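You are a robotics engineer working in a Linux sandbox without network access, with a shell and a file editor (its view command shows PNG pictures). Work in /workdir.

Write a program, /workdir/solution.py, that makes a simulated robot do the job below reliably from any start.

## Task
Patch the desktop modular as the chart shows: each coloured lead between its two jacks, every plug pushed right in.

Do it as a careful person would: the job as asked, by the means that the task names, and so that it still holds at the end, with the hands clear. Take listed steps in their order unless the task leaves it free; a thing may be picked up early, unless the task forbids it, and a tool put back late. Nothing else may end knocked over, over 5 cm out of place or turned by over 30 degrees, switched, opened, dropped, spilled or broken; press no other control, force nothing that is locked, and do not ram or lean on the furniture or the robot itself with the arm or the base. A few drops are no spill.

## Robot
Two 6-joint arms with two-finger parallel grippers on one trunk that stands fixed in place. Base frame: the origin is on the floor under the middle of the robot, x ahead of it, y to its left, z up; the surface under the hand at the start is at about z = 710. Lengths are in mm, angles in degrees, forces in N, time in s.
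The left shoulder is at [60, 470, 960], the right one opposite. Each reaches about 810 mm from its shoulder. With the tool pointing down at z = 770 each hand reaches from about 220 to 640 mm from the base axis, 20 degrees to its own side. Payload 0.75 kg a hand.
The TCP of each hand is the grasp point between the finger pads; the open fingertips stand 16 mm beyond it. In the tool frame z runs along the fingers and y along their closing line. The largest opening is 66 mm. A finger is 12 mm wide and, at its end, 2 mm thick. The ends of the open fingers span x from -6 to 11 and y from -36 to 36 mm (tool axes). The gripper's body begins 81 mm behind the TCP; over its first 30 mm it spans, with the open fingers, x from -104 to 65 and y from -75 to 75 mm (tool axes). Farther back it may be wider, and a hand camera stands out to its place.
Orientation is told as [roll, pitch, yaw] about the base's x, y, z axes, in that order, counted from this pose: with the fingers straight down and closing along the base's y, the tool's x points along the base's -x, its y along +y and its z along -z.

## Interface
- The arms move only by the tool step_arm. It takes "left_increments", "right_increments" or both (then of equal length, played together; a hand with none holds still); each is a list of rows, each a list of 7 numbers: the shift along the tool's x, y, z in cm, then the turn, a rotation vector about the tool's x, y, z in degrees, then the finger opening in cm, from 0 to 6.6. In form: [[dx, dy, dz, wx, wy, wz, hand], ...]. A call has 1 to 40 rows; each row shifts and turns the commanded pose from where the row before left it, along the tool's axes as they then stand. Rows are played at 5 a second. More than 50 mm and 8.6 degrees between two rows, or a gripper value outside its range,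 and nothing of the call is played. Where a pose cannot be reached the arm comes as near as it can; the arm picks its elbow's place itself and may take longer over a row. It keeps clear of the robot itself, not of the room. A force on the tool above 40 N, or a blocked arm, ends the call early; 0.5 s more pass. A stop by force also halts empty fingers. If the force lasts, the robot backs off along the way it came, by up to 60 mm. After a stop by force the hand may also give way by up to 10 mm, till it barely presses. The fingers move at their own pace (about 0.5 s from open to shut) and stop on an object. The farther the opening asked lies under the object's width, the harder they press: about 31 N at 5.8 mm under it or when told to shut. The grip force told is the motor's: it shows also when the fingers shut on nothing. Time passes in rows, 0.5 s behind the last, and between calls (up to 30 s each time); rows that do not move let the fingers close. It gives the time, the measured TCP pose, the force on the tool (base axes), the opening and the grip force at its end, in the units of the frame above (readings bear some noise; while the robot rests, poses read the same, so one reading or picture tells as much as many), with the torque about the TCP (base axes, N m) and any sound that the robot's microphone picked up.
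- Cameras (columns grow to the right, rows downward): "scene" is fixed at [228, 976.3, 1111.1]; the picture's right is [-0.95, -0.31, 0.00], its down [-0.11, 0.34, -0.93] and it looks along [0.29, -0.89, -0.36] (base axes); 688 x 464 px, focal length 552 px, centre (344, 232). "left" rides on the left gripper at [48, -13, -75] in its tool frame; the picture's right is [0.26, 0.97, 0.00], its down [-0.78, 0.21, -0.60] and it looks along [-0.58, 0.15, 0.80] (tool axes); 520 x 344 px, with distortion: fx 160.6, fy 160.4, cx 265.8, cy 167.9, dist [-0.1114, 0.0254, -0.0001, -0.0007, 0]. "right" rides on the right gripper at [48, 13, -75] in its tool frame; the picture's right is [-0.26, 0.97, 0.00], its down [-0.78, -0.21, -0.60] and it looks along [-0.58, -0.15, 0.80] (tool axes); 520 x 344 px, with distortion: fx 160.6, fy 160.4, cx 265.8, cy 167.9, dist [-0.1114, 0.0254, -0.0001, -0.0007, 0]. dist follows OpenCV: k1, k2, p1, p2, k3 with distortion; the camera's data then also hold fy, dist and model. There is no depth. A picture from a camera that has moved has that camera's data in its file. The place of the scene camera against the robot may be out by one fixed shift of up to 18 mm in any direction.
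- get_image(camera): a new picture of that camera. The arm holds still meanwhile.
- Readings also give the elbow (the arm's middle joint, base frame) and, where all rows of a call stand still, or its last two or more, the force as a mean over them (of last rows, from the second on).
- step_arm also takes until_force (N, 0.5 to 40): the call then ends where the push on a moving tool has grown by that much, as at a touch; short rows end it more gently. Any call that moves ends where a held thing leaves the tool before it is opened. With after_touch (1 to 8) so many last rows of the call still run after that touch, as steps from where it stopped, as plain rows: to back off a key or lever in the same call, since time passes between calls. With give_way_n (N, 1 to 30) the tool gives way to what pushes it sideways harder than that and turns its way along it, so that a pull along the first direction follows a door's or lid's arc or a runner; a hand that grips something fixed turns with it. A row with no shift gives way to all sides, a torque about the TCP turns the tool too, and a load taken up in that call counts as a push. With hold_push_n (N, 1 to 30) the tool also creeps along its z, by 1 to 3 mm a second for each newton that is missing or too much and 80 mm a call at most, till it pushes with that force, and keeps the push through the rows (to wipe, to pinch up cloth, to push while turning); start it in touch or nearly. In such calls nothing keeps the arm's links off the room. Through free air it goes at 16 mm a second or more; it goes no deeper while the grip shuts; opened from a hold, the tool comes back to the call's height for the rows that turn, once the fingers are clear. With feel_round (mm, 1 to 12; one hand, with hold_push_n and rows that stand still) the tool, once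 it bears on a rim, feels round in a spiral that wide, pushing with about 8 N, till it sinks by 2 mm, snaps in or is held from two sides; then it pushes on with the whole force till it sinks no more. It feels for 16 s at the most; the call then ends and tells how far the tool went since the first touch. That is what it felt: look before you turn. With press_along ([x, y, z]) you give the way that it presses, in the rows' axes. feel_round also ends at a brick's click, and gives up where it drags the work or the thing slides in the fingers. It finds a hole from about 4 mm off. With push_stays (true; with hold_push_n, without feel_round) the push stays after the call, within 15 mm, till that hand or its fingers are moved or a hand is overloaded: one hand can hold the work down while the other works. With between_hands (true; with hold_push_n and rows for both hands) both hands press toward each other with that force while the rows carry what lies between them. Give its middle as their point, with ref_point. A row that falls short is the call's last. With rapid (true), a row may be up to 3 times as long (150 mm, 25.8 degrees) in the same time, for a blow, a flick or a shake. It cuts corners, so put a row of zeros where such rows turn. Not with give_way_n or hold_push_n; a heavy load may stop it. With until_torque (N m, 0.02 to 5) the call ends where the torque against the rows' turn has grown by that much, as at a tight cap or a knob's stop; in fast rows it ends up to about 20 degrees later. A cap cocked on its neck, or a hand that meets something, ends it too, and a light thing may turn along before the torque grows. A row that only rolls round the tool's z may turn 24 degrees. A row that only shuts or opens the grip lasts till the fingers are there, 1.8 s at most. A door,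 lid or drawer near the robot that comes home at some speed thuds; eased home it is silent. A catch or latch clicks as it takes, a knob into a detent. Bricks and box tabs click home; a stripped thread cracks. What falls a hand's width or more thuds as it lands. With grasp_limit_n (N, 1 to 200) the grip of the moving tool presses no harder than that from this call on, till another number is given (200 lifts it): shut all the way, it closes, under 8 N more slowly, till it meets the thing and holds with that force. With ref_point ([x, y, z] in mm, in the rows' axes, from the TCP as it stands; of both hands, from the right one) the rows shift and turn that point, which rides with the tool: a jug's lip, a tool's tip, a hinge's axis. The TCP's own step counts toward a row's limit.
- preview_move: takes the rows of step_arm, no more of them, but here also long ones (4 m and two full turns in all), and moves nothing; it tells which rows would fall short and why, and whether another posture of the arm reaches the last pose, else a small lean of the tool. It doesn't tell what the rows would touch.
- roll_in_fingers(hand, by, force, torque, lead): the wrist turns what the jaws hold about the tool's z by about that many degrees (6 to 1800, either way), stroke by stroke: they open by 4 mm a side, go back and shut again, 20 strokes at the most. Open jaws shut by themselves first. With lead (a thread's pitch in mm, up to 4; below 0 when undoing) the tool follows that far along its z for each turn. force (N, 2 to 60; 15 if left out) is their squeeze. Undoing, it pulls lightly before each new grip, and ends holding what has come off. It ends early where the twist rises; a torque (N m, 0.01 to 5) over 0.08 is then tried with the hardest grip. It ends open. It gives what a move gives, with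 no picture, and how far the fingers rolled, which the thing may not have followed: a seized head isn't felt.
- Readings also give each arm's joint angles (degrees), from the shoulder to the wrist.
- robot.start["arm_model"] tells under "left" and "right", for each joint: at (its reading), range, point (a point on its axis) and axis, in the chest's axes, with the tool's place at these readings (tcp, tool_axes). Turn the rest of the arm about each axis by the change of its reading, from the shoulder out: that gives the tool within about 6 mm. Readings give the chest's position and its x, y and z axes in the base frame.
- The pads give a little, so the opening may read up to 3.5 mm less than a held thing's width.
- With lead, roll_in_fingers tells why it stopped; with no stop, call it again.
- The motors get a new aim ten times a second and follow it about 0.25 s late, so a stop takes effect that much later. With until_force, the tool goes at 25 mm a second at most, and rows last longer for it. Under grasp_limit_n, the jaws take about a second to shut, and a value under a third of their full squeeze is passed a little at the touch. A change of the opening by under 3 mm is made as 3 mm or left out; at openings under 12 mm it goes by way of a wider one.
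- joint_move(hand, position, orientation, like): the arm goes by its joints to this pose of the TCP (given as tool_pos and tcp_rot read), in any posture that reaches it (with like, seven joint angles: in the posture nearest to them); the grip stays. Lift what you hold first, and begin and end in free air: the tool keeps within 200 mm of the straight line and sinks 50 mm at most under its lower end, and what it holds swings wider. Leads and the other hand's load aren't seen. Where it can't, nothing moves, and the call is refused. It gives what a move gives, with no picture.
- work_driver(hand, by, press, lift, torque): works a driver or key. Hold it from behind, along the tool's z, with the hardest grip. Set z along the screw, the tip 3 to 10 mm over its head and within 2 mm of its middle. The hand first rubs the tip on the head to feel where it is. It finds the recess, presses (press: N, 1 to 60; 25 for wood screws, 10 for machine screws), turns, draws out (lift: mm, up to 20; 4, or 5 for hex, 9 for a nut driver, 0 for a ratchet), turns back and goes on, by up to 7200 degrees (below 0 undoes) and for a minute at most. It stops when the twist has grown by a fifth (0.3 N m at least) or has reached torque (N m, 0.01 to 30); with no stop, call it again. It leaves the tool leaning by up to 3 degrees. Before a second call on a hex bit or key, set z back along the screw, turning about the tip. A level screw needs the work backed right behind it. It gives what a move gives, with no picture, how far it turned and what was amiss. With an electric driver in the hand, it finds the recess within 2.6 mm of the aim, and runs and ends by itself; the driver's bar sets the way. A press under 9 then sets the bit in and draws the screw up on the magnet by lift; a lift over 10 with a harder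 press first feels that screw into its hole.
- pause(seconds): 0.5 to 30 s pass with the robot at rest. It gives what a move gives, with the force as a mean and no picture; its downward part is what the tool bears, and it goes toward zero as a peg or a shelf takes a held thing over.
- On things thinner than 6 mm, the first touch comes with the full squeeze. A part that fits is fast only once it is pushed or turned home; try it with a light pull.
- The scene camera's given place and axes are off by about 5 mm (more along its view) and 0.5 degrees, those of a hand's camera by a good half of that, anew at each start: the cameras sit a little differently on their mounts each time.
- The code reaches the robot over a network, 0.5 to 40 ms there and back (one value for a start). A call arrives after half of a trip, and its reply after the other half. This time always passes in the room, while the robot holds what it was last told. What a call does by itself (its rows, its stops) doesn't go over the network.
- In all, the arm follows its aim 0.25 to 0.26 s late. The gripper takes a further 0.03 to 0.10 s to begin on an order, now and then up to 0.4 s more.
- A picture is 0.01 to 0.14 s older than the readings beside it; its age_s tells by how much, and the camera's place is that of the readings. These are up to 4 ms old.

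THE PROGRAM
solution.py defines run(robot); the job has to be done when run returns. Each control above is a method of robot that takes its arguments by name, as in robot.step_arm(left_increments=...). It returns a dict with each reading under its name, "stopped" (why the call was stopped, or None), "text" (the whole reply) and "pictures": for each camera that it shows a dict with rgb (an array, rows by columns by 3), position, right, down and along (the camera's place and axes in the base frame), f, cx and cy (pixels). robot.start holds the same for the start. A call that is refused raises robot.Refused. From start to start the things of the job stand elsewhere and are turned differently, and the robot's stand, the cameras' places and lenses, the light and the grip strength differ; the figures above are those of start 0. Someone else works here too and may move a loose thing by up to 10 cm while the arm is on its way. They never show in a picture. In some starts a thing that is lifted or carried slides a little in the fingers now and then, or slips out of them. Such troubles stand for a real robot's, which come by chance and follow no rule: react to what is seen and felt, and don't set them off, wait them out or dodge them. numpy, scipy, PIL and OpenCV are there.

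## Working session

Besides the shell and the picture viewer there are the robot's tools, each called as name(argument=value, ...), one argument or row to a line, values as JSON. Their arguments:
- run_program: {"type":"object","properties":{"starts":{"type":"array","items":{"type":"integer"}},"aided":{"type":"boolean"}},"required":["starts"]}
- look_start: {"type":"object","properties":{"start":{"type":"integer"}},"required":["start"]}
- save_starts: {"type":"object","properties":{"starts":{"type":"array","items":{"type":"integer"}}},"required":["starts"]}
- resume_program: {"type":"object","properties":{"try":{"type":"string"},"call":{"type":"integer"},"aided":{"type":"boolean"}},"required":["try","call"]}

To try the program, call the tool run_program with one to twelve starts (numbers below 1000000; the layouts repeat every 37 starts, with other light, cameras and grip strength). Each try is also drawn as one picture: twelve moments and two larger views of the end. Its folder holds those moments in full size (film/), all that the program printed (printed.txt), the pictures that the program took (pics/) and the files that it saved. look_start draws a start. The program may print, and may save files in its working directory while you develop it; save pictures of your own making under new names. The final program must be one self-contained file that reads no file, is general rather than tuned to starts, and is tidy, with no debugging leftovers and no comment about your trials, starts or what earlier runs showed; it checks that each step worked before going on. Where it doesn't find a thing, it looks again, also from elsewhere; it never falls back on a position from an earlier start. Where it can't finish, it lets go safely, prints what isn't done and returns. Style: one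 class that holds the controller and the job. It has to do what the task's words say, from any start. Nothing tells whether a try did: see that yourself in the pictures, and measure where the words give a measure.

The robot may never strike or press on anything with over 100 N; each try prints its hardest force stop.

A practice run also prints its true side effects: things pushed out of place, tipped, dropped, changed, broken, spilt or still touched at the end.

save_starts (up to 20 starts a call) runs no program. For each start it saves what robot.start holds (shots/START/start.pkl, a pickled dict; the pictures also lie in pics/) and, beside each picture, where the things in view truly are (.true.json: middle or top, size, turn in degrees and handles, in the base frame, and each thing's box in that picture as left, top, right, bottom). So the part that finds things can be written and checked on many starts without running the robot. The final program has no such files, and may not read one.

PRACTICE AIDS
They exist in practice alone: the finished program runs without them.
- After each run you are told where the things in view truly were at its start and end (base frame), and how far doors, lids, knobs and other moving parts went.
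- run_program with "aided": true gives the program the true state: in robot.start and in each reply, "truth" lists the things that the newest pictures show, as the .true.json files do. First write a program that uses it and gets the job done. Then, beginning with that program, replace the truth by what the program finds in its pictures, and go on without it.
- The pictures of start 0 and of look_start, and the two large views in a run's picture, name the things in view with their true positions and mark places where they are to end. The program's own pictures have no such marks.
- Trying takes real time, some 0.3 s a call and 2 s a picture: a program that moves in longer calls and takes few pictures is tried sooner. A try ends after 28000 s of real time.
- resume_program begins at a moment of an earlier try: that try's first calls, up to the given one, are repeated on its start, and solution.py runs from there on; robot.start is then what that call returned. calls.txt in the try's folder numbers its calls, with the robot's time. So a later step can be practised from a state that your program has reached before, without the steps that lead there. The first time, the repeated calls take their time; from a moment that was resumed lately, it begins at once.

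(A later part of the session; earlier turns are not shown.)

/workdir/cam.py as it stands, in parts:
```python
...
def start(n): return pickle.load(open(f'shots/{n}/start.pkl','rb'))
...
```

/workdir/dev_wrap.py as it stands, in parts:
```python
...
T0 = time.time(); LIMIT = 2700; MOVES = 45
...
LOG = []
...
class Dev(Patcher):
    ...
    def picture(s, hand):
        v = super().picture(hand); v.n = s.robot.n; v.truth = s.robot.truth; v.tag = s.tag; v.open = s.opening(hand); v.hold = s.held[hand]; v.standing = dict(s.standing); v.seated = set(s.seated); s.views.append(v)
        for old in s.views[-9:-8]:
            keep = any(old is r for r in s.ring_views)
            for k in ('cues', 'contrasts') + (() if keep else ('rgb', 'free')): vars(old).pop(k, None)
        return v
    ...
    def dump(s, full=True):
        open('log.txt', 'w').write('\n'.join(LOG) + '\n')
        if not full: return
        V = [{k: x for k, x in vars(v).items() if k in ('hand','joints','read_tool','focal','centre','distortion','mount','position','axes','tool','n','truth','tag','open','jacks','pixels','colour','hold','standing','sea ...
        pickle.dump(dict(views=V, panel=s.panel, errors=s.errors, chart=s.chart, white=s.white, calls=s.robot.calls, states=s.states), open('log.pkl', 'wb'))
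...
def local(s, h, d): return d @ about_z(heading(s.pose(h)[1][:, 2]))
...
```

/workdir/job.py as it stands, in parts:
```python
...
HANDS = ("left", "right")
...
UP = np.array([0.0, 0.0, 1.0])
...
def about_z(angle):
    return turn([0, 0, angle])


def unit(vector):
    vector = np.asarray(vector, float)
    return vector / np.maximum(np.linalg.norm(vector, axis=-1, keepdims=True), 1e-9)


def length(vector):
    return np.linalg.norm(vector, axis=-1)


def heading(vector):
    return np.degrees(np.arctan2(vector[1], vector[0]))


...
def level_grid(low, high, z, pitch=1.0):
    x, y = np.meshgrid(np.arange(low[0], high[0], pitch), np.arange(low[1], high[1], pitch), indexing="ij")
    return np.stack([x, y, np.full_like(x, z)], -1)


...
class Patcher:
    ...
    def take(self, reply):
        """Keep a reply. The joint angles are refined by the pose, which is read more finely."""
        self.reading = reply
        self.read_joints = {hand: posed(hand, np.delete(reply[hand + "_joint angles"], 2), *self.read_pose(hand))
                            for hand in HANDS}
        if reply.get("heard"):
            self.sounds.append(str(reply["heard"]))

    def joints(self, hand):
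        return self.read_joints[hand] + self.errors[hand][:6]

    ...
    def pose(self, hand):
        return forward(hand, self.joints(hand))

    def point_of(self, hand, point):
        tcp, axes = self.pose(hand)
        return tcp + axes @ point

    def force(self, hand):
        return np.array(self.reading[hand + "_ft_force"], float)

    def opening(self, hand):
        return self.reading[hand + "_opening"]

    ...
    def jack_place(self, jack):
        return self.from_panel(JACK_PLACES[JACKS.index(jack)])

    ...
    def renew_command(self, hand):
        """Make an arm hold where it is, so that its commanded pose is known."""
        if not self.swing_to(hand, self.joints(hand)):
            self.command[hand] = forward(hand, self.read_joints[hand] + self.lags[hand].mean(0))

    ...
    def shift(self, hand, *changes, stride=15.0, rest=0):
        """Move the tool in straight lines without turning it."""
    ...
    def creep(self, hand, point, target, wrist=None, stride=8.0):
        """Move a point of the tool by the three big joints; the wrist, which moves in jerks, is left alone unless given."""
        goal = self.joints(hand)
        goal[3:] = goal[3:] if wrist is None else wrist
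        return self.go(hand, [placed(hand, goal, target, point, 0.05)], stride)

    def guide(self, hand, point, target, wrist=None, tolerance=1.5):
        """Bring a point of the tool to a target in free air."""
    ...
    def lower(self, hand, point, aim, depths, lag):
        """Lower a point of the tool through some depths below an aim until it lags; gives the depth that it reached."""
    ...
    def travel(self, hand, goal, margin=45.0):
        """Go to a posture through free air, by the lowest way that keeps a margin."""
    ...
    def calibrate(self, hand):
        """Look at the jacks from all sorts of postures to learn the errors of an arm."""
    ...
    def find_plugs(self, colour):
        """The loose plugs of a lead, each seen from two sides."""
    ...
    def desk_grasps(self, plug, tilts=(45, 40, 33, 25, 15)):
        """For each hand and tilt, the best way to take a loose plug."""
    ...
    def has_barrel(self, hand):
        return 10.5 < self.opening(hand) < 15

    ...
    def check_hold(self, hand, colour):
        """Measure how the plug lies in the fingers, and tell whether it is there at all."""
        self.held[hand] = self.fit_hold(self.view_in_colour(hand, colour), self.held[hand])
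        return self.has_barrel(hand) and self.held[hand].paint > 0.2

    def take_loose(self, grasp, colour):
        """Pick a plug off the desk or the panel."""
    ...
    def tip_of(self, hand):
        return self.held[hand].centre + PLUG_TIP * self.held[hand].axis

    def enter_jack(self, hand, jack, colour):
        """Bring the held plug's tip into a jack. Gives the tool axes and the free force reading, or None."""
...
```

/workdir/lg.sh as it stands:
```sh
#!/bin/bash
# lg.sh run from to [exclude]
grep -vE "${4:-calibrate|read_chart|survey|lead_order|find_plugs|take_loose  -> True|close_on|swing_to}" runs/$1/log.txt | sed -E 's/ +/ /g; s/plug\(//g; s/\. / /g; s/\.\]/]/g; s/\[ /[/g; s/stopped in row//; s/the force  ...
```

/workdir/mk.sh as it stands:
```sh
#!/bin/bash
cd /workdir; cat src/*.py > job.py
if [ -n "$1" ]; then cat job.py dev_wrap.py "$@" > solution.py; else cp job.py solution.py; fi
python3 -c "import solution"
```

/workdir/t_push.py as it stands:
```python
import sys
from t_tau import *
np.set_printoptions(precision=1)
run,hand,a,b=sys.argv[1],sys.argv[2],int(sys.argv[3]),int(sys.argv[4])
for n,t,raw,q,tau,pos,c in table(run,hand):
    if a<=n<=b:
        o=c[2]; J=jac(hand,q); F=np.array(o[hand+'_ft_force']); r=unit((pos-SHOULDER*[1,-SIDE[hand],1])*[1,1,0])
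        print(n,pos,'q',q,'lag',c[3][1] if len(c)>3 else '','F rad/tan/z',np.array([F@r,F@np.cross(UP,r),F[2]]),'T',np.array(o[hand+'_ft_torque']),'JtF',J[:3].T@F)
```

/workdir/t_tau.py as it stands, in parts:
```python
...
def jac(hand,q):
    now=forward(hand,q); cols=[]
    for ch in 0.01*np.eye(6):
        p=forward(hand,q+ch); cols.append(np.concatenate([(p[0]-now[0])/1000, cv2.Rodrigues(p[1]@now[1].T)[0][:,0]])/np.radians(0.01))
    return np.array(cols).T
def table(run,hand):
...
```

```bash
cd /workdir && cat t_tau.py; python3 t_push.py 024_start17 left 165 186 2>&1 | cut -c1-230
```

```text
import sys
from dl import *
def jac(hand,q):
    now=forward(hand,q); cols=[]
    for ch in 0.01*np.eye(6):
        p=forward(hand,q+ch); cols.append(np.concatenate([(p[0]-now[0])/1000, cv2.Rodrigues(p[1]@now[1].T)[0][:,0]])/np.radians(0.01))
    return np.array(cols).T
def table(run,hand):
    L=pickle.load(open(f'runs/{run}/log.pkl','rb')); out=[]
    for c in L['calls']:
        n,name,o=c[:3]
        ax=Rotation.from_euler("xyz", o[hand + "_tcp_rot"], degrees=True).as_matrix() @ TOOL_DOWN
        raw=np.delete(o[hand+'_joint angles'],2)
        q=posed(hand,raw,np.array(o[hand+'_tool_pos']),ax)
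        tau=jac(hand,q).T@np.concatenate([o[hand+'_ft_force'],o[hand+'_ft_torque']])
        out.append((n,o['time_s'],raw,q,tau,np.array(o[hand+'_tool_pos']),c))
    return out
if __name__=='__main__':
    run,hand,a,b=sys.argv[1],sys.argv[2],int(sys.argv[3]),int(sys.argv[4])
    T=table(run,hand)
    for p,t in zip(T,T[1:]):
        if a<=t[0]<=b: print(t[0],'raw',t[2],'dq',(t[3]-p[3])[:3],'tau',t[4])
166 [486.2  53.  815.4] q [ 56.2  45.7  81.5 -67.4  41.7 104.1] lag [-0.1  0.1 -1.7  0.   0.4 -0.3] F rad/tan/z [-12.7   2.    3.7] T [ 0.1 -0.1  0. ] JtF [-1.2 -0.3  2.8  0.6  1.8  0. ]
167 [486.3  52.8 815.5] q [ 56.2  45.7  81.4 -67.3  41.7 104. ] lag [-0.1  0.  -1.6 -0.   0.4 -0.2] F rad/tan/z [-9.4  1.   2.9] T [ 0.1 -0.1  0.1] JtF [-0.6 -0.3  2.   0.5  1.3  0. ]
168 [486.7  52.4 815.5] q [ 56.2  45.7  81.3 -67.3  41.6 103.9] lag [-0.1 -0.  -1.7 -0.1  0.5 -0. ] F rad/tan/z [-13.1   2.6   3.5] T [ 0.1 -0.1  0. ] JtF [-1.6 -0.1  3.   0.6  2.   0. ]
169 [489.5  51.5 808. ] q [ 56.   47.1  80.1 -67.3  41.7 103.9] lag [ 0.1 -0.1 -1.3 -0.   0.4 -0.1] F rad/tan/z [-10.8   1.5   3.1] T [ 0.1 -0.1  0. ] JtF [-0.9 -0.2  2.4  0.5  1.5  0. ]
170 [489.8  51.2 802.4] q [ 56.   47.9  79.7 -67.4  41.6 103.8] lag [ 0.1 -0.  -1.6 -0.   0.5  0. ] F rad/tan/z [-14.3   2.4   4.4] T [0.1 0.1 0. ] JtF [-1.4 -0.3  3.1  0.7  2.1  0. ]
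171 [490.1  50.5 799.9] q [ 56.1  48.4  79.1 -67.1  41.8 103.1] lag [ 0.1  0.1 -1.5 -0.3  0.3  0.8] F rad/tan/z [-17.9   2.9   7.6] T [ 0.1  0.3 -0.2] JtF [-1.7 -1.6  3.2  0.7  2.7  0. ]
172 [491.9  49.8 799.3] q [ 56.2  49.1  78.2 -67.1  42.6 103.1] lag [-0.   0.2 -1.2 -0.2 -0.5  0.7] F rad/tan/z [-24.3   2.7  13.9] T [ 0.   0.3 -0.2] JtF [-1.6 -4.3  3.1  0.6  3.7  0. ]
173 [492.   50.  799.3] q [ 56.2  49.   78.6 -68.4  42.6 104.4] lag [-0.1 -0.1 -0.2  0.  -1.   1. ] F rad/tan/z [-5.6 -2.3 11.7] T [0.4 0.3 0.3] JtF [ 1.4 -6.1 -2.2 -0.6  0.7  0. ]
174 [492.1  50.1 799.3] q [ 56.2  49.   78.8 -68.9  42.4 105. ] lag [-0.2  0.  -0.2  0.4 -1.2  0.8] F rad/tan/z [-4.3 -2.5 13.1] T [0.4 0.2 0.3] JtF [ 1.5 -7.1 -3.1 -0.9  0.6  0. ]
175 [492.3  50.3 799.2] q [ 56.1  48.9  79.  -68.8  42.  104.8] lag [-0.1  0.3 -0.3  0.4 -1.   1.2] F rad/tan/z [-5.2 -2.5 12.8] T [ 0.5 -0.1  0.2] JtF [ 1.5 -6.8 -2.7 -0.7  0.6  0. ]
176 [492.4  50.3 799.2] q [ 56.1  48.9  79.  -68.8  42.  104.8] lag [-0.1  0.5 -0.2  0.4 -1.1  1.4] F rad/tan/z [-9.8 -1.3 17.9] T [0.5 0.2 0.3] JtF [ 0.8 -9.  -2.9 -0.9  1.5  0. ]
177 [492.5  50.4 799.6] q [ 56.1  48.8  79.2 -69.1  41.9 105.1] lag [-0.1  0.7 -0.1  0.6 -1.2  1.5] F rad/tan/z [-3.6 -2.2 16.5] T [0.5 0.2 0.2] JtF [ 1.3 -9.2 -4.4 -1.3  0.7  0. ]
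178 [492.7  50.5 799.6] q [ 56.   48.7  79.3 -69.2  41.7 105.2] lag [-0.1  1.  -0.3  0.9 -1.1  1.4] F rad/tan/z [-12.   -1.6  19.5] T [ 0.6 -0.1  0.1] JtF [ 1.  -9.7 -2.8 -0.8  1.8  0. ]
179 [492.7  50.5 799.6] q [ 56.   48.7  79.3 -69.2  41.7 105.2] lag [-0.   1.1  0.   0.9 -1.2  1.8] F rad/tan/z [-10.3   0.2  21.7] T [ 0.3  0.2 -0.1] JtF [ -0.1 -11.2  -3.9  -1.3   2.    0. ]
180 [492.7  50.6 799.6] q [ 56.   48.7  79.3 -69.3  41.6 105.3] lag [-0.1  1.2  0.2  0.9 -1.2  1.9] F rad/tan/z [-9.1 -1.  21. ] T [ 0.5 -0.1  0.1] JtF [  0.6 -11.   -4.1  -1.3   1.6   0. ]
181 [492.9  50.7 799.5] q [ 56.   48.7  79.3 -69.5  41.7 105.8] lag [-0.1  1.3  0.3  1.2 -1.3  1.6] F rad/tan/z [-5.7 -3.  22.8] T [0.5 0.1 0.3] JtF [  1.8 -12.6  -5.9  -1.7   1.   -0. ]
182 [492.9  50.8 799.6] q [ 56.   48.7  79.5 -69.6  41.5 105.9] lag [-0.   1.6  0.1  1.6 -1.2  1.4] F rad/tan/z [-9.6 -0.2 24.5] T [ 0.6 -0.2  0.2] JtF [  0.1 -13.   -5.   -1.6   2.    0. ]
183 [492.9  50.8 799.5] q [ 55.9  48.6  79.4 -69.2  41.5 105.5] lag [-0.   1.8  0.3  1.4 -1.2  1.8] F rad/tan/z [-10.3  -0.3  24.7] T [ 0.6 -0.4  0. ] JtF [  0.2 -13.   -4.9  -1.5   2.    0. ]
184 [493.   50.8 799.5] q [ 55.9  48.6  79.5 -69.3  41.3 105.6] lag [ 0.   2.   0.3  1.5 -1.1  1.8] F rad/tan/z [-6.5 -2.4 27.2] T [0.5 0.1 0.3] JtF [  1.5 -15.1  -7.   -2.    1.4   0. ]
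185 [492.5  50.7 799.6] q [ 55.9  48.6  79.5 -69.1  41.4 105.3] lag [ 0.  -0.9 -1.1 -0.2 -0.1  0.3] F rad/tan/z [-6.8  1.3  0.4] T [-0.1 -0.1 -0.3] JtF [-0.8  0.9  2.1  0.5  1.   0. ]
186 [493.3  50.6 800.2] q [ 55.9  48.6  79.5 -69.6  41.4 106.4] lag [ 0.  -0.9 -1.1  0.3 -0.1 -0.8] F rad/tan/z [ 0.   0.3 -1.4] T [-0.   0.   0.1] JtF [-0.2  0.8  0.5  0.1 -0.   0. ]
```

```bash
cd /workdir && cat > t_k2.py <<'EOF'
from t_tau import *
import matplotlib; matplotlib.use('Agg')
EOF
python3 -c "import matplotlib" ; cat > t_k2.py <<'EOF'
from t_tau import *
np.set_printoptions(precision=2)
rows=[]
for st in (3,5,17,18,27,1):
  for hand in HANDS:
    T=table(f'024_start{st}',hand)
    D=[(n,q,tau,c[3][1],np.concatenate([c[2][hand+'_ft_force'],c[2][hand+'_ft_torque']]),c[3][3]) for n,t,raw,q,tau,pos,c in T if len(c)>3 and c[3][0]==hand and not c[2]['stopped'] and abs(q[4])>20 and c[3][3] in('push_home',)]
    if len(D)<15: continue
    tau=np.array([d[2] for d in D]); lag=np.array([d[3] for d in D])
    out=[]
    for j in range(6):
        A=np.column_stack([lag[:,j],np.ones(len(D))]); k,*_=np.linalg.lstsq(A,tau[:,j],rcond=None)
        out.append(f'{k[0]:6.2f} r{np.corrcoef(lag[:,j],tau[:,j])[0,1]:5.2f} s{tau[:,j].std():4.1f}')
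    print(st,hand[0],len(D),' | '.join(out))
EOF
python3 t_k2.py
```

```text
3 l 27   0.05 r 0.01 s 0.7 |  -4.13 r-0.97 s 3.1 |  -3.84 r-0.85 s 1.4 |  -0.50 r-0.78 s 0.4 |  -2.37 r-0.94 s 2.1 |  -0.07 r-0.43 s 0.1
5 l 23  -2.46 r-0.44 s 0.8 |  -3.26 r-0.93 s 1.5 |  -3.26 r-0.66 s 0.8 |  -0.30 r-0.77 s 0.3 |  -2.39 r-0.93 s 1.7 |  -0.05 r-0.45 s 0.1
5 r 32  -1.09 r-0.35 s 0.6 |  -3.21 r-0.87 s 2.0 |  -4.33 r-0.85 s 1.8 |  -0.52 r-0.84 s 0.4 |  -0.69 r-0.54 s 0.5 |  -0.14 r-0.78 s 0.1
17 l 82  -0.83 r-0.29 s 0.8 |  -4.34 r-0.95 s 4.1 |  -4.63 r-0.87 s 2.7 |  -0.99 r-0.85 s 1.0 |  -2.04 r-0.94 s 2.6 |  -0.15 r-0.95 s 0.2
27 r 67  -1.26 r-0.48 s 0.6 |  -4.20 r-0.96 s 3.8 |  -3.98 r-0.60 s 2.0 |  -0.79 r-0.78 s 0.9 |  -1.97 r-0.94 s 1.6 |  -0.20 r-0.85 s 0.2
1 r 95  -1.14 r-0.39 s 0.5 |  -4.49 r-0.97 s 3.7 |  -3.67 r-0.85 s 1.4 |  -0.36 r-0.43 s 0.4 |  -1.89 r-0.91 s 1.2 |  -0.09 r-0.68 s 0.1Traceback (most recent call last):
  File "<string>", line 1, in <module>
    import matplotlib
ModuleNotFoundError: No module named 'matplotlib'
```

```bash
cd /workdir && cat > t_k3.py <<'EOF'
from t_tau import *
np.set_printoptions(precision=2)
G=[]
for st in (3,5,17,18,27,1):
  for hand in HANDS:
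    T=table(f'024_start{st}',hand); grp=[]
    for n,t,raw,q,tau,pos,c in T:
        ok=len(c)>3 and c[3][0]==hand and not c[2]['stopped'] and abs(q[4])>20 and c[3][3] in('push_home',)
        if ok and (not grp or np.abs(q-grp[0][0]).max()<8): grp.append((q,c[3][1],np.concatenate([c[2][hand+'_ft_force'],c[2][hand+'_ft_torque']]),jac(hand,q)))
        else:
            if len(grp)>5: G.append(grp)
            grp=[]
print(len(G),sum(map(len,G)))
def fit(M,name,idx):
    A=[];y=[]
    for g in G:
        a=np.array([M(d[3])*-d[1] for d in g]); w=np.array([d[2][idx] for d in g])
        A.append((a-a.mean(0)).reshape(-1,6)); y.append((w-w.mean(0)).ravel())
    A=np.concatenate(A); y=np.concatenate(y); k=np.linalg.lstsq(A,y,rcond=None)[0]
    print(name,'K',k,'res',np.std(A@k-y).round(2),'of',y.std().round(2)); return k
fit(lambda J: np.linalg.pinv(J[:3].T),'pinv Jv',slice(0,3))
fit(lambda J: np.linalg.pinv(J.T)[:3],'full F',slice(0,3))
fit(lambda J: np.linalg.pinv(J.T)[3:],'full T',slice(3,6))
for lam in (0.01,0.03,0.1,0.2):
    fit(lambda J: (np.linalg.inv(J@J.T+lam**2*np.eye(6))@J)[:3],f'damp {lam} F',slice(0,3))
    fit(lambda J: (np.linalg.inv(J@J.T+lam**2*np.eye(6))@J)[3:],f'damp {lam} T',slice(3,6))
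fit(lambda J: np.column_stack([np.linalg.inv(J[:3,:3].T),np.zeros((3,3))]),'3 joints',slice(0,3))
fit(lambda J: np.column_stack([np.zeros((3,3)),np.linalg.inv(J[3:,3:].T)]),'wrist T',slice(3,6))
EOF
python3 t_k3.py
```

```text
27 349
pinv Jv K [ 3.29e+00  4.04e+00  3.63e+00  3.44e+00  3.10e+00 -8.73e+10] res 1.95 of 4.14
full F K [ 2.59  2.92  1.83 -0.46  0.31  0.04] res 2.47 of 4.14
full T K [ 0.08 -0.    0.02  0.05  0.24  0.02] res 0.14 of 0.17
damp 0.01 F K [ 2.59  2.93  1.84 -0.46  0.31  0.04] res 2.47 of 4.14
damp 0.01 T K [ 0.08 -0.    0.02  0.05  0.24  0.02] res 0.14 of 0.17
damp 0.03 F K [ 2.57  3.02  1.94 -0.46  0.34  0.04] res 2.46 of 4.14
damp 0.03 T K [ 0.07 -0.    0.03  0.05  0.24  0.02] res 0.14 of 0.17
damp 0.1 F K [ 2.35  3.86  2.86 -0.41  0.64  0.03] res 2.41 of 4.14
damp 0.1 T K [0.04 0.06 0.17 0.08 0.27 0.05] res 0.14 of 0.17
damp 0.2 F K [1.97 5.96 5.11 0.11 1.6  0.15] res 2.41 of 4.14
damp 0.2 T K [0.16 0.15 0.26 0.11 0.33 0.15] res 0.13 of 0.17
3 joints K [2.55 3.21 2.57 0.   0.   0.  ] res 2.6 of 4.14
wrist T K [0.   0.   0.   0.08 0.32 0.05] res 0.14 of 0.17
```

```bash
cd /workdir
cat > dev_push.py <<'EOF'
LIMIT = 800
def rows_to(b, hand, n, amp, turns=2.0):
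    axis = b.held[hand].axis; u = unit(np.cross(axis, [0, 1, 0])); v = np.cross(axis, u)
    ang = np.linspace(0, 2 * np.pi * turns, n + 1); r = amp * np.minimum(1, np.minimum(np.arange(n + 1), np.arange(n + 1)[::-1]) / 1.5)
    w = r[:, None] * (np.cos(ang)[:, None] * u + np.sin(ang)[:, None] * v)
    return [[0, 0, 0, *d, 0.0] for d in np.diff(w, axis=0).tolist()]
def builtin(b, hand, jack, name, sign=1, n=16, force=24):
    hold = b.held[hand]; kw = dict(hold_push_n=force, press_along=(sign * hold.axis).tolist())
    rows = [[0.0] * 7] * n
    if 'G' in name: kw['give_way_n'] = 2
    if 'W' in name: rows = rows_to(b, hand, n, 2.0); kw['ref_point'] = (b.tip_of(hand) - 5 * hold.axis).tolist()
    t = b.reading['time_s']; q = b.joints(hand); b.sounds = []
    try: b.take(b.robot.step_arm(**{hand + '_increments': rows}, **kw))
    except b.robot.Refused: return False
    LOG.append(f'{b.robot.n}  {name}{sign:+d} {b.reading["time_s"] - t:.1f}s tip {local(b, hand, b.point_of(hand, b.tip_of(hand)) - b.jack_place(jack))} dq {b.joints(hand) - q} F {b.force(hand)} open {b.opening(hand)} TXT {b.reading["text"].split("time_s")[0][:200]!r}')
    return any('snap' in s for s in b.sounds)
def find_hole2(self, hand, aim):
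    tip = self.tip_of(hand)
    offsets = level_grid((-10, -6), (10.1, 6.1), 0, 0.5).reshape(-1, 3)
    odds = sum(share * np.exp(-0.5 * length(offsets[:, :2] / spread) ** 2) / np.prod(spread) for share, spread in ((0.75, (1.7, 1.1)), (0.25, (5.0, 2.5))))
    spots = aim + offsets @ about_z(heading(self.pose(hand)[1][:, 2])).T
    catch = lambda d: 0.9 * np.exp(-(d / 1.8) ** 4)
    catches = catch(length(spots[:, None] - spots)); self.aim = aim
    for _ in range(8):
        spot = np.array([*spots[np.argmax(catches @ odds), :2], aim[2]])
        if not (self.has_barrel(hand) and self.guide(hand, tip, spot + 4.5 * UP, tolerance=1.2)): break
        if self.lower(hand, tip, spot, (5, 9), 3) > 5: del self.aim; return True
        touch = self.point_of(hand, tip)
        odds = odds * (1 - catch(length((spots - touch)[:, :2])))
        self.creep(hand, tip, np.array([*touch[:2], max(spot[2], touch[2]) + 8]), stride=5)
    del self.aim; return False
def run(robot):
    global T0
    b = Dev(robot); T0 = time.time(); hand = 'left'; colour = 'yellow'
    Dev.find_hole = find_hole2
    k0 = int(abs(robot.start['left_tool_pos'][0]) * 10) % 4
    try:
        for h in HANDS: b.renew_command(h)
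        b.calibrate(hand); b.wiring = {'yellow': [(0, 1), (1, 0)]}
        plugs = b.find_plugs(colour)
        grasp = max((g for p in plugs for g in b.desk_grasps(p, (45, 40)) if g.hand == hand), key=lambda g: g.merit)
        assert b.take_loose(grasp, colour)
        level = b.joints(hand)
        for trial, jack in enumerate(itertools.cycle([(0, 1), (1, 0), (0, 2), (0, 0), (1, 1)])):
            if time.time() - T0 > LIMIT: break
            name = ['P', 'G', 'W', 'GW'][(trial + k0) % 4]
            LOG.append(f'{b.robot.n} ==== {name} {jack} t {time.time() - T0:.0f}'); b.dump(False)
            if b.enter_jack(hand, jack, colour):
                for _ in range(2):
                    if builtin(b, hand, jack, name): break
                b.picture(hand); LOG.append(f'{b.robot.n}  truth ' + str([(t['centre'], t.get('tilt')) for t in b.robot.truth if t['name'] == 'yellow patch plug']))
                for _ in range(3):
                    builtin(b, hand, jack, name, -1, 12, 28)
                    if b.point_of(hand, b.tip_of(hand))[2] > b.panel[2] + 2: break
                else: break
                b.renew_command(hand); b.shift(hand, 40 * UP)
            b.travel(hand, level)
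            if not b.check_hold(hand, colour): break
    except Exception: LOG.append(traceback.format_exc()); print(traceback.format_exc()[-300:])
    b.dump()
EOF
./mk.sh dev_push.py
```

```text
(no output)
```

run_program(
  starts=[3,5,17,18,27],
  aided=true,
)

```text
start 3: the program ran to its end; ended at 183 s after 96 calls; force stops 7, the hardest at 41 N; side effects: ms yellow lead a is still touched; ms yellow lead is still touched; picture: runs/025_start3/film.png
truly, at the start (base frame, mm): blue patch lead middle [436.0, 470.0, 713.0]; blue patch plug middle [583.0, 484.0, 717.0], turned -92.0 degrees; blue patch plug middle [582.0, 444.0, 717.0], turned -92.0 degrees; orange patch lead middle [456.0, 325.0, 713.0]; orange patch plug middle [601.0, 357.0, 717.0], turned -85.0 degrees; orange patch plug middle [604.0, 317.0, 717.0], turned -85.0 degrees; yellow patch lead middle [407.0, 260.0, 713.0]; yellow patch plug middle [555.0, 271.0, 717.0], turned -94.0 degrees; yellow patch plug middle [552.0, 231.0, 717.0], turned -94.0 degrees; purple patch lead middle [415.0, -241.0, 713.0]; purple patch plug middle [564.0, -238.0, 717.0], turned -97.0 degrees; purple patch plug middle [559.0, -278.0, 717.0], turned -97.0 degrees; green patch lead middle [412.0, -330.0, 713.0]; green patch plug middle [560.0, -317.0, 717.0], turned -93.0 degrees; green patch plug middle [558.0, -356.0, 717.0], turned -93.0 degrees; red patch lead middle [404.0, -423.0, 713.0]
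truly, at the end (base frame, mm): blue patch lead middle [436.0, 470.0, 713.0]; blue patch plug middle [583.0, 484.0, 717.0], turned -92.0 degrees; blue patch plug middle [582.0, 444.0, 717.0], turned -92.0 degrees; orange patch lead middle [456.0, 326.0, 713.0]; orange patch plug middle [601.0, 357.0, 717.0], turned -85.0 degrees; orange patch plug middle [604.0, 317.0, 717.0], turned -85.0 degrees; yellow patch lead middle [411.0, 171.0, 753.0]; yellow patch plug middle [453.0, 158.0, 760.0], turned 65.0 degrees; yellow patch plug middle [557.0, 230.0, 716.0], turned 103.0 degrees; purple patch lead middle [415.0, -241.0, 713.0]; purple patch plug middle [564.0, -238.0, 717.0], turned -97.0 degrees; green patch lead middle [412.0, -330.0, 713.0]; green patch plug middle [560.0, -317.0, 717.0], turned -93.0 degrees; green patch plug middle [558.0, -356.0, 717.0], turned -93.0 degrees; red patch lead middle [404.0, -423.0, 713.0]; red patch plug middle [551.0, -445.0, 717.0], turned -106.0 degrees

start 5: the program ran to its end; ended at 45 s after 27 calls; force stops 0; side effects: none; picture: runs/025_start5/film.png
truly, at the start (base frame, mm): blue patch lead middle [402.0, 458.0, 713.0]; blue patch plug middle [547.0, 428.0, 717.0], turned -110.0 degrees; blue patch plug middle [534.0, 390.0, 717.0], turned -110.0 degrees; orange patch lead middle [501.0, 283.0, 713.0]; orange patch plug middle [646.0, 314.0, 717.0], turned -86.0 degrees; orange patch plug middle [649.0, 274.0, 717.0], turned -86.0 degrees; yellow patch lead middle [501.0, 213.0, 713.0]; yellow patch plug middle [648.0, 231.0, 717.0], turned -91.0 degrees; yellow patch plug middle [648.0, 191.0, 717.0], turned -91.0 degrees; purple patch lead middle [466.0, -289.0, 713.0]; purple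 patch plug middle [615.0, -288.0, 717.0], turned -101.0 degrees; purple patch plug middle [607.0, -327.0, 717.0], turned -101.0 degrees; green patch lead middle [587.0, -366.0, 713.0]; green patch plug middle [732.0, -328.0, 717.0], turned -87.0 degrees; green patch plug middle [734.0, -368.0, 717.0], turned -87.0 degrees; red patch lead middle [561.0, -506.0, 713.0]
truly, at the end (base frame, mm): blue patch lead middle [402.0, 458.0, 713.0]; blue patch plug middle [547.0, 428.0, 717.0], turned -110.0 degrees; blue patch plug middle [534.0, 390.0, 717.0], turned -110.0 degrees; orange patch lead middle [501.0, 283.0, 713.0]; orange patch plug middle [646.0, 314.0, 717.0], turned -86.0 degrees; orange patch plug middle [649.0, 274.0, 717.0], turned -86.0 degrees; yellow patch lead middle [501.0, 213.0, 713.0]; yellow patch plug middle [648.0, 231.0, 717.0], turned -91.0 degrees; yellow patch plug middle [648.0, 191.0, 717.0], turned -91.0 degrees; purple patch lead middle [466.0, -289.0, 713.0]; purple patch plug middle [615.0, -288.0, 717.0], turned -101.0 degrees; purple patch plug middle [607.0, -327.0, 717.0], turned -101.0 degrees; green patch lead middle [587.0, -366.0, 713.0]; green patch plug middle [732.0, -328.0, 717.0], turned -87.0 degrees; green patch plug middle [734.0, -368.0, 717.0], turned -87.0 degrees; red patch lead middle [561.0, -506.0, 713.0]
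Traceback (most recent call last):
  File "solution.py", line 1635, in run
    grasp = max((g for p in plugs for g in b.desk_grasps(p, (45, 40)) if g.hand == hand), key=lambda g: g.merit)
ValueError: max() iterable argument is empty

start 17: the program ran to its end; ended at 118 s after 63 calls; force stops 5, the hardest at 44 N; side effects: ms yellow lead a is still touched; ms yellow lead is still touched; picture: runs/025_start17/film.png
truly, at the start (base frame, mm): blue patch lead middle [309.0, 403.0, 713.0]; blue patch plug middle [462.0, 404.0, 717.0], turned -91.0 degrees; blue patch plug middle [445.0, 365.0, 717.0], turned -95.0 degrees; orange patch lead middle [388.0, 311.0, 713.0]; orange patch plug middle [534.0, 313.0, 717.0], turned -96.0 degrees; orange patch plug middle [535.0, 274.0, 717.0], turned -98.0 degrees; yellow patch lead middle [417.0, 221.0, 713.0]; yellow patch plug middle [565.0, 226.0, 717.0], turned -96.0 degrees; yellow patch plug middle [561.0, 186.0, 717.0], turned -96.0 degrees; purple patch lead middle [425.0, -277.0, 713.0]; purple patch plug middle [574.0, -274.0, 717.0], turned -97.0 degrees; purple patch plug middle [569.0, -314.0, 717.0], turned -97.0 degrees; green patch lead middle [381.0, -405.0, 713.0]; green patch plug middle [523.0, -364.0, 717.0], turned -82.0 degrees; green patch plug middle [529.0, -403.0, 717.0], turned -82.0 degrees; red patch lead middle [553.0, -409.0, 713.0]
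truly, at the end (base frame, mm): blue patch lead middle [309.0, 403.0, 713.0]; blue patch plug middle [462.0, 404.0, 717.0], turned -91.0 degrees; blue patch plug middle [445.0, 365.0, 717.0], turned -95.0 degrees; orange patch lead middle [388.0, 312.0, 713.0]; orange patch plug middle [534.0, 314.0, 717.0], turned -96.0 degrees; orange patch plug middle [535.0, 285.0, 717.0], turned -94.0 degrees; yellow patch lead middle [447.0, 113.0, 768.0]; yellow patch plug middle [481.0, 54.0, 767.0], turned 67.0 degrees; purple patch lead middle [425.0, -277.0, 713.0]; purple patch plug middle [574.0, -274.0, 717.0], turned -97.0 degrees; purple patch plug middle [569.0, -314.0, 717.0], turned -97.0 degrees; green patch lead middle [381.0, -405.0, 713.0]; green patch plug middle [523.0, -364.0, 717.0], turned -82.0 degrees; green patch plug middle [529.0, -403.0, 717.0], turned -82.0 degrees; red patch lead middle [553.0, -409.0, 713.0]; red patch plug middle [682.0, -345.0, 717.0], turned -102.0 degrees

start 18: the program ran to its end; ended at 450 s after 342 calls; force stops 1, the hardest at 40 N; side effects: ms yellow lead a is still touched; picture: runs/025_start18/film.png
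truly, at the start (base frame, mm): blue patch lead middle [344.0, 399.0, 713.0]; blue patch plug middle [489.0, 431.0, 717.0], turned -85.0 degrees; blue patch plug middle [493.0, 391.0, 717.0], turned -85.0 degrees; orange patch lead middle [409.0, 337.0, 713.0]; orange patch plug middle [562.0, 347.0, 717.0], turned -88.0 degrees; orange patch plug middle [548.0, 302.0, 717.0], turned -98.0 degrees; yellow patch lead middle [434.0, 252.0, 713.0]; yellow patch plug middle [580.0, 275.0, 717.0], turned -91.0 degrees; yellow patch plug middle [582.0, 235.0, 717.0], turned -90.0 degrees; purple patch lead middle [506.0, -230.0, 713.0]; purple patch plug middle [656.0, -237.0, 717.0], turned -106.0 degrees; purple patch plug middle [645.0, -276.0, 717.0], turned -106.0 degrees; green patch lead middle [397.0, -351.0, 713.0]; green patch plug middle [541.0, -314.0, 717.0], turned -84.0 degrees; green patch plug middle [545.0, -354.0, 717.0], turned -84.0 degrees; red patch lead middle [478.0, -416.0, 713.0]
truly, at the end (base frame, mm): blue patch lead middle [344.0, 399.0, 713.0]; blue patch plug middle [489.0, 431.0, 717.0], turned -85.0 degrees; blue patch plug middle [490.0, 403.0, 717.0], turned -79.0 degrees; orange patch lead middle [413.0, 339.0, 713.0]; orange patch plug middle [562.0, 346.0, 717.0], turned -90.0 degrees; orange patch plug middle [557.0, 319.0, 717.0], turned -91.0 degrees; yellow patch lead middle [490.0, 296.0, 728.0]; yellow patch plug middle [575.0, 273.0, 784.0], turned -82.0 degrees; yellow patch plug middle [619.0, 186.0, 717.0], turned -121.0 degrees; purple patch lead middle [506.0, -230.0, 713.0]; purple patch plug middle [656.0, -237.0, 717.0], turned -106.0 degrees; purple patch plug middle [645.0, -276.0, 717.0], turned -106.0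 degrees; green patch lead middle [397.0, -351.0, 713.0]; green patch plug middle [541.0, -314.0, 717.0], turned -84.0 degrees; green patch plug middle [545.0, -354.0, 717.0], turned -84.0 degrees; red patch lead middle [478.0, -416.0, 713.0]

start 27: the program ran to its end; ended at 423 s after 290 calls; force stops 4, the hardest at 46 N; side effects: ms yellow lead a is still touched; picture: runs/025_start27/film.png
truly, at the start (base frame, mm): blue patch lead middle [355.0, 486.0, 713.0]; blue patch plug middle [496.0, 442.0, 717.0], turned -115.0 degrees; blue patch plug middle [479.0, 405.0, 717.0], turned -115.0 degrees; orange patch lead middle [513.0, 323.0, 713.0]; orange patch plug middle [639.0, 368.0, 717.0], turned -58.0 degrees; orange patch plug middle [660.0, 334.0, 717.0], turned -58.0 degrees; yellow patch lead middle [423.0, 277.0, 713.0]; yellow patch plug middle [571.0, 279.0, 717.0], turned -97.0 degrees; yellow patch plug middle [566.0, 239.0, 717.0], turned -97.0 degrees; purple patch lead middle [511.0, -266.0, 713.0]; purple patch plug middle [650.0, -214.0, 717.0], turned -77.0 degrees; purple patch plug middle [659.0, -253.0, 717.0], turned -77.0 degrees; green patch lead middle [436.0, -335.0, 713.0]; green patch plug middle [580.0, -303.0, 717.0], turned -85.0 degrees; green patch plug middle [584.0, -342.0, 717.0], turned -86.0 degrees; red patch lead middle [419.0, -482.0, 713.0]
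truly, at the end (base frame, mm): blue patch lead middle [355.0, 486.0, 713.0]; blue patch plug middle [496.0, 442.0, 717.0], turned -115.0 degrees; blue patch plug middle [480.0, 406.0, 717.0], turned -114.0 degrees; orange patch lead middle [515.0, 325.0, 713.0]; orange patch plug middle [640.0, 368.0, 717.0], turned -57.0 degrees; orange patch plug middle [662.0, 334.0, 717.0], turned -58.0 degrees; yellow patch lead middle [496.0, 302.0, 723.0]; yellow patch plug middle [562.0, 275.0, 792.0], turned -74.0 degrees; yellow patch plug middle [616.0, 188.0, 717.0], turned -120.0 degrees; purple patch lead middle [511.0, -266.0, 713.0]; purple patch plug middle [650.0, -214.0, 717.0], turned -77.0 degrees; purple patch plug middle [659.0, -253.0, 717.0], turned -77.0 degrees; green patch lead middle [436.0, -335.0, 713.0]; green patch plug middle [580.0, -303.0, 717.0], turned -85.0 degrees; green patch plug middle [584.0, -342.0, 717.0], turned -86.0 degrees; red patch lead middle [419.0, -482.0, 713.0]
```

```bash
cd /workdir; for s in 3 17; do W=260 ./lg.sh 025_start$s 0 999 'calibrate|ring_off|hover|find_plugs|close_on'; done
```

```text
1 swing_to left to [40 8 97 0 76 40]
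2 swing_to right to [45 23 78 -0 80 44]
21 STOP step_arm ".4, 0.0, 120.9, 146.0, -0.7, -0.1]\nleft_elbow: [171.0, 361.2, 1222.9]\nleft hand out of reach, approached as far as the arm can: row 6 (row 6: the arm can't take that pose from this posture; short by 22.0 mm and 4.0 degrees)\nright_tool_pos:
22 swing_to left to [45 20 120 147 -3 -0]
35 L [2.1 -0.2 -2.9] F [-10.2 5.9 10.2] -> 2.88
38 C([45.9 -0.8 -1.1 -0.7 1.2] p 0.90 m 0.83 e 0.85) open 12.6 [([555, 266, 779], 90), ([552, 228, 716], 90)]
38 take_loose
38 ==== W (0, 1) t 57
45 L [-0.2 -1.1 -7 ] F [-3.8 4.9 4.9] -> 6.95
45 enter_jack (0, 1) q [52 33 108 -79 33 120] -> (R, [1.8 -1.1 3.3])
46 STOP step_arm ' 7 (left hand): FORCE 41 N 
46 W+1 1.9s tip [2.3 -1 -17.8] dq [-0.2 2 -1.1 -1.2 -0.1 -0.5] F [-2.9 -1.1 2.9] open 12.6 TXT ''
47 STOP step_arm ' 8 (left hand): FORCE 40 N 
47 W+1 2.1s tip [5.4 -1 -22.8] dq [-0.3 1 -0.7 -0.6 -0.1 0.4] F [-1.7 -0.5 1 ] open 12.5 TXT ''
48 truth [([447.0, 150.0, 768.0], 2), ([558.0, 218.0, 717.0], 90)]
49 W-1 3.0s tip [3.2 -2.1 41.3] dq [-0.1 -9.2 -0 14 2 -17.2] F [3.9 -5.2 -5.6] open 12.2 TXT ''
50 swing_to left to [52 27 106 -66 35 102]
53 C([46.4 -5.1 -1.4 -0.2 -1 ] p 0.86 m 0.76 e 0.77) open 12.3 [([546, 267, 781], 87), ([573, 218, 716], 90)]
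53 ==== GW (1, 0) t 121
59 L [1.4 -0.9 -10 ] F [-5.7 9.5 3.2] -> 10.04
59 enter_jack (1, 0) q [53 45 85 -62 39 98] -> (R, [2.5 -1.6 3 ])
60 STOP step_arm ' 7 (left hand): FORCE 40 N 
60 GW+1 1.8s tip [3.1 -0.8 -16.3] dq [-0.5 1.2 -0.7 -1.5 -1 1.4] F [-1.4 0.3 0.5] open 11.8 TXT ''
61 STOP step_arm ' 7 (left hand): FORCE 40 N 
61 GW+1 1.8s tip [5.6 -1 -18.7] dq [-0.2 0.3 0.3 -1.9 -0.8 1.6] F [-0.8 -3.4 3.5] open 11.6 TXT ''
62 truth [([490.0, 92.0, 773.0], 3), ([579.0, 214.0, 717.0], 89)]
63 GW-1 3.0s tip [4.1 0.1 43.6] dq [-0.2 -7.9 0.8 8.2 2.8 -11 ] F [7.7 -9.8 -6.1] open 11.6 TXT ''
64 swing_to left to [52 38 86 -57 40 90]
67 C([42.5 -9.7 -2.1 1.1 -0.9] p 0.95 m 0.91 e 0.81) open 11.6 [([541, 267, 787], 89), ([592, 217, 717], 90)]
67 ==== P (0, 2) t 188
76 L [4.2 -0.3 -8 ] F [-3.1 6.4 4.5] -> 8.00
76 enter_jack (0, 2) q [59 34 113 -85 39 131] -> (R, [0.2 -2.7 3.1])
77 P+1 3.8s tip [3 -0.4 -21.5] dq [0.2 2.9 -0.9 -3.4 1.2 3.9] F [-15.4 15.1 27 ] open 11.6 TXT ''
78 P+1 3.7s tip [3 -0.4 -21.5] dq [0 0 -0.1 0.2 0.1 -0.2] F [-14.9 14.1 27.1] open 11.6 TXT ''
79 truth [([400.0, 146.0, 765.0], 2), ([586.0, 216.0, 716.0], 90)]
80 P-1 3.0s tip [-3.1 -2 26.2] dq [0.1 -8.1 0.6 10.8 -0.3 -13.7] F [4.3 -5.5 -7.7] open 11.8 TXT ''
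81 swing_to left to [59 29 112 -77 40 121]
84 C([42 -10.7 -3.5 0.6 -1.9] p 0.98 m 0.91 e 0.82) open 11.8 [([543, 268, 787], 90), ([570, 222, 716], 90)]
84 ==== G (0, 0) t 269
90 L [2.1 -0.4 -7.3] F [-4.9 6.8 4.2] -> 7.30
90 enter_jack (0, 0) q [49 39 101 -83 35 119] -> (R, [1 -1.4 3 ])
91 G+1 3.7s tip [-3.2 1.3 -29.4] dq [-0.6 3.1 -0.1 -5.9 -1.2 7.1] F [4.8 -0.4 12.7] open 11.6 TXT ''
92 heard snap
92 G+1 3.7s tip [-2.5 1 -32.4] dq [-0.1 0.5 -0.4 0 -0.2 -0.1] F [-3.8 2.5 30.6] open 11.6 TXT ''
93 truth [([481.0, 154.0, 754.0], 0), ([587.0, 218.0, 716.0], 90)]
94 STOP step_arm ' 12 (left hand): FORCE 40 N 
94 G-1 3.4s tip [-20 5.1 -30.7] dq [0.1 -2 -0 12.8 -1.5 -13.6] F [0.2 2 -1.9] open 11.8 TXT ''
95 STOP step_arm ' 9 (left hand): FORCE 40 N 
95 G-1 2.2s tip [-30.6 8.8 -28.1] dq [0.4 -0.9 -0.8 9 1.1 -9.2] F [0.1 1.1 -0.5] open 11.8 TXT ''
96 STOP step_arm ' 9 (left hand): FORCE 40 N 
96 G-1 2.3s tip [-37.6 11.9 -25.5] dq [0.2 -0.6 -0.7 6 1.2 -6.3] F [-0.1 2.4 -1.7] open 11.9 TXT ''
1 swing_to left to [44 22 78 -0 82 44]
2 swing_to right to [53 21 66 0 95 53]
33 L [0.6 -1.5 -2.5] F [-12.4 8 14.3] -> 2.52
36 C([46 0.8 -1.3 0 1 ] p 0.84 m 0.74 e 0.82) open 12.5 [([566, 222, 778], 90), ([561, 183, 716], 90)]
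36 take_loose
36 ==== P (0, 1) t 52
43 L [1.5 -0.1 -8.6] F [-6.8 8.7 6 ] -> 8.60
43 enter_jack (0, 1) q [55 37 99 -70 37 111] -> (R, [1.9 -2 4.5])
44 STOP step_arm ' 5 (left hand): FORCE 40 N 
44 P+1 1.4s tip [4 -0.3 -10.6] dq [0.4 0.7 -0.3 -1.5 1 1.7] F [-2.9 1.4 2.9] open 12.5 TXT ''
45 STOP step_arm ' 5 (left hand): FORCE 44 N 
45 P+1 1.5s tip [5 -0.1 -10.6] dq [0.4 0.3 0 -1.4 0.9 1.7] F [-2.1 1.5 2.5] open 12.5 TXT ''
46 truth [([451.0, 111.0, 772.0], 3)]
47 P-1 2.9s tip [0.5 3 49.4] dq [0.1 -8.1 -0 10.3 3.4 -13.2] F [2.5 -1 -8 ] open 12.2 TXT ''
48 swing_to left to [56 30 99 -62 42 101]
51 C([44.1 -0.5 -1.3 0.6 0.8] p 0.82 m 0.81 e 0.83) open 12.2 [([567, 220, 778], 92), ([592, 164, 717], 90)]
51 ==== G (1, 0) t 113
57 L [3.1 0.3 -7.2] F [-10.9 16.2 8.2] -> 7.21
57 enter_jack (1, 0) q [56 49 77 -61 43 98] -> (R, [1 -2 3.3])
58 G+1 3.7s tip [6.9 -1.2 -7.8] dq [0.5 0.1 1.7 -5.9 -0.7 6.2] F [-8.5 12.9 24.7] open 12.2 TXT ''
59 G+1 3.7s tip [7.5 -1.3 -8 ] dq [0.1 0.1 0 -0.7 0.2 0.8] F [-6.3 6.4 28.8] open 12.2 TXT ''
60 truth [([494.0, 49.0, 774.0], 4)]
61 STOP step_arm ' 12 (left hand): FORCE 40 N 
61 G-1 3.1s tip [-5.1 3.8 -14.9] dq [0.1 -0.2 -0 5.6 0.7 -4.4] F [-1.1 2.7 -1.4] open 11.7 TXT ''
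62 STOP step_arm ' 10 (left hand): FORCE 40 N 
62 G-1 2.3s tip [-11.8 6.1 -14.5] dq [-0 -0.3 -0.8 4.6 1.1 -4.6] F [2.4 -2.7 -2.2] open 12.0 TXT ''
63 STOP step_arm ' 8 (left hand): FORCE 40 N 
63 G-1 1.9s tip [-14.1 6.9 -14.3] dq [0 -0.1 -0.2 1.3 0.4 -1 ] F [-1.5 5.2 -0.7] open 12.0 TXT ''
```

```bash
cd /workdir && for s in 18 27; do W=330 ./lg.sh 025_start$s 0 999 'calibrate|ring_off|hover|find_plugs|close_on|swing_to|enter_jack|lower|truth' | sed -E 's/TXT.*//; s/ open 1.*//' | cut -c1-150; done
```

```text
36 C([46.3 -0.2 -1.6 0.4 1.1] p 0.86 m 0.81 e 0.82)
36 take_loose
36 ==== GW (0, 1) t 55
46 heard snap
46 GW+1 3.8s tip [6.4 0.1 -30.9] dq [0.6 4.4 1.1 -12.1 1.1 13.6] F [-7.6 6.2 27.4]
48 STOP step_arm ' 11 (left hand): FORCE 40 N 
48 GW-1 2.6s tip [-17.9 3.3 -27.3] dq [0.9 -3.1 1.6 8.7 -2.4 -8.8] F [-4.6 2.7 4.9]
49 heard pop
49 GW-1 2.9s tip [-16.6 1.2 35 ] dq [0.1 -9.3 -0.8 13.9 2.7 -17.4] F [4.9 -6.7 -5.5]
53 C([46 -1.9 -1.4 0.7 -0.3] p 0.87 m 0.87 e 0.79)
53 ==== P (1, 0) t 125
99 C([47.6 -0.5 -1.4 0.8 -0.3] p 0.88 m 0.80 e 0.82)
99 ==== G (0, 2) t 248
143 C([42.4 -1.1 -1.2 0.7 -0.3] p 0.87 m 0.94 e 0.82)
143 ==== W (0, 0) t 357
181 C([41.4 -1.4 -1.4 0.6 -0.5] p 0.87 m 0.95 e 0.84)
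181 ==== GW (1, 1) t 445
223 C([40.7 -1.4 -1.3 0.8 -0.8] p 0.88 m 0.95 e 0.85)
223 ==== P (0, 1) t 550
259 C([34.7 1.1 -1.8 0.6 -1.2] p 0.94 m 0.91 e 0.87)
259 ==== G (1, 0) t 639
303 C([35.1 1.2 -1.6 0.7 -0.5] p 0.91 m 0.92 e 0.86)
303 ==== W (0, 2) t 769
342 C([26.1 0.5 -1.3 1.1 -1.2] p 0.88 m 0.95 e 0.88)
36 C([54.9 -0.9 -2.2 0.9 -1 ] p 0.82 m 0.46 e 0.59)
36 take_loose
36 ==== W (0, 1) t 57
69 C([59.4 -1.2 -0.9 1 -0.9] p 0.85 m 0.56 e 0.60)
69 ==== GW (1, 0) t 147
113 C([45.3 -1.1 -0.1 1 -2.4] p 0.82 m 0.56 e 0.68)
113 ==== P (0, 2) t 288
123 STOP step_arm ' 4 (left hand): FORCE 40 N 
123 P+1 1.3s tip [3.5 -1.2 -10.5] dq [0.4 0.7 -0.4 -0.9 1.3 1.6] F [-1.9 0 2.4]
124 STOP step_arm ' 5 (left hand): FORCE 45 N 
124 P+1 1.4s tip [4.8 -1.3 -10.7] dq [0.4 0.4 0.1 -1.4 1 2.1] F [-3.1 0.7 2 ]
126 P-1 2.9s tip [0.4 2.4 51.9] dq [-0.1 -10.1 0.4 12.1 2.1 -15.7] F [2.6 -4.3 -7.3]
130 C([42.4 -2.7 -0.7 1.5 -4.2] p 0.85 m 0.65 e 0.76)
130 ==== G (0, 0) t 351
140 G+1 3.7s tip [6 -1.9 -9 ] dq [0.4 0.8 1.2 -7.4 1.5 8 ] F [-6 5.9 25.8]
141 G+1 3.7s tip [6.4 -1.9 -9.1] dq [-0 0 0.2 -0.9 0.1 1 ] F [-7.5 7.1 30.3]
143 G-1 3.0s tip [-3.6 -0.5 21 ] dq [0.3 -5.5 1.4 8 -0.5 -9.4] F [6 -6.1 -7.2]
147 C([43 -2.1 0.9 1.7 -4.4] p 0.79 m 0.64 e 0.71)
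147 ==== W (1, 1) t 431
156 STOP step_arm ' 7 (left hand): FORCE 44 N 
156 W+1 1.8s tip [-0.5 0.1 -10.8] dq [-0.1 0.6 -0.1 -1.6 0 1.8] F [-0.6 -2.2 2.4]
157 STOP step_arm ' 7 (left hand): FORCE 46 N 
157 W+1 1.7s tip [1.9 -0.5 -12.2] dq [-0 0.2 0.6 -2.6 -0.3 3.1] F [-1.7 -2.5 1.9]
159 W-1 3.0s tip [-1.7 7.2 48.1] dq [-0.3 -8.9 1.6 8.3 2.1 -11.7] F [5.4 -8 -6 ]
163 C([56.5 -4.5 -1.4 1.5 -1.7] p 0.89 m 0.59 e 0.64)
163 ==== GW (0, 1) t 498
206 C([60.1 -4.7 -1.4 1.9 -3.1] p 0.88 m 0.59 e 0.67)
206 ==== P (1, 0) t 635
254 C([56.6 -5 -1.8 1.4 -3 ] p 0.91 m 0.58 e 0.67)
254 ==== G (0, 2) t 769
282 G+1 3.7s tip [2.3 -6.7 -41.1] dq [0.3 6.1 -0.8 -10.9 -2.5 12.8] F [-4.9 3.1 24.9]
283 G+1 3.7s tip [2.4 -6.8 -41.2] dq [0.1 0 0.1 -0.6 0.1 0.8] F [-5.8 6.4 27.5]
285 G-1 2.9s tip [-12.3 3.5 1.2] dq [0.2 -7.8 1.8 13.4 3.5 -14.6] F [4.7 -5.9 -7.1]
286 G-1 2.9s tip [-17.6 8.6 69.2] dq [0.1 -9.6 -1.1 11.4 7.5 -14.2] F [-0.4 0.6 -7 ]
290 C([82.1 -5.1 2.1 2 0.9] p 0.70 m 0.81 e 0.47)
```

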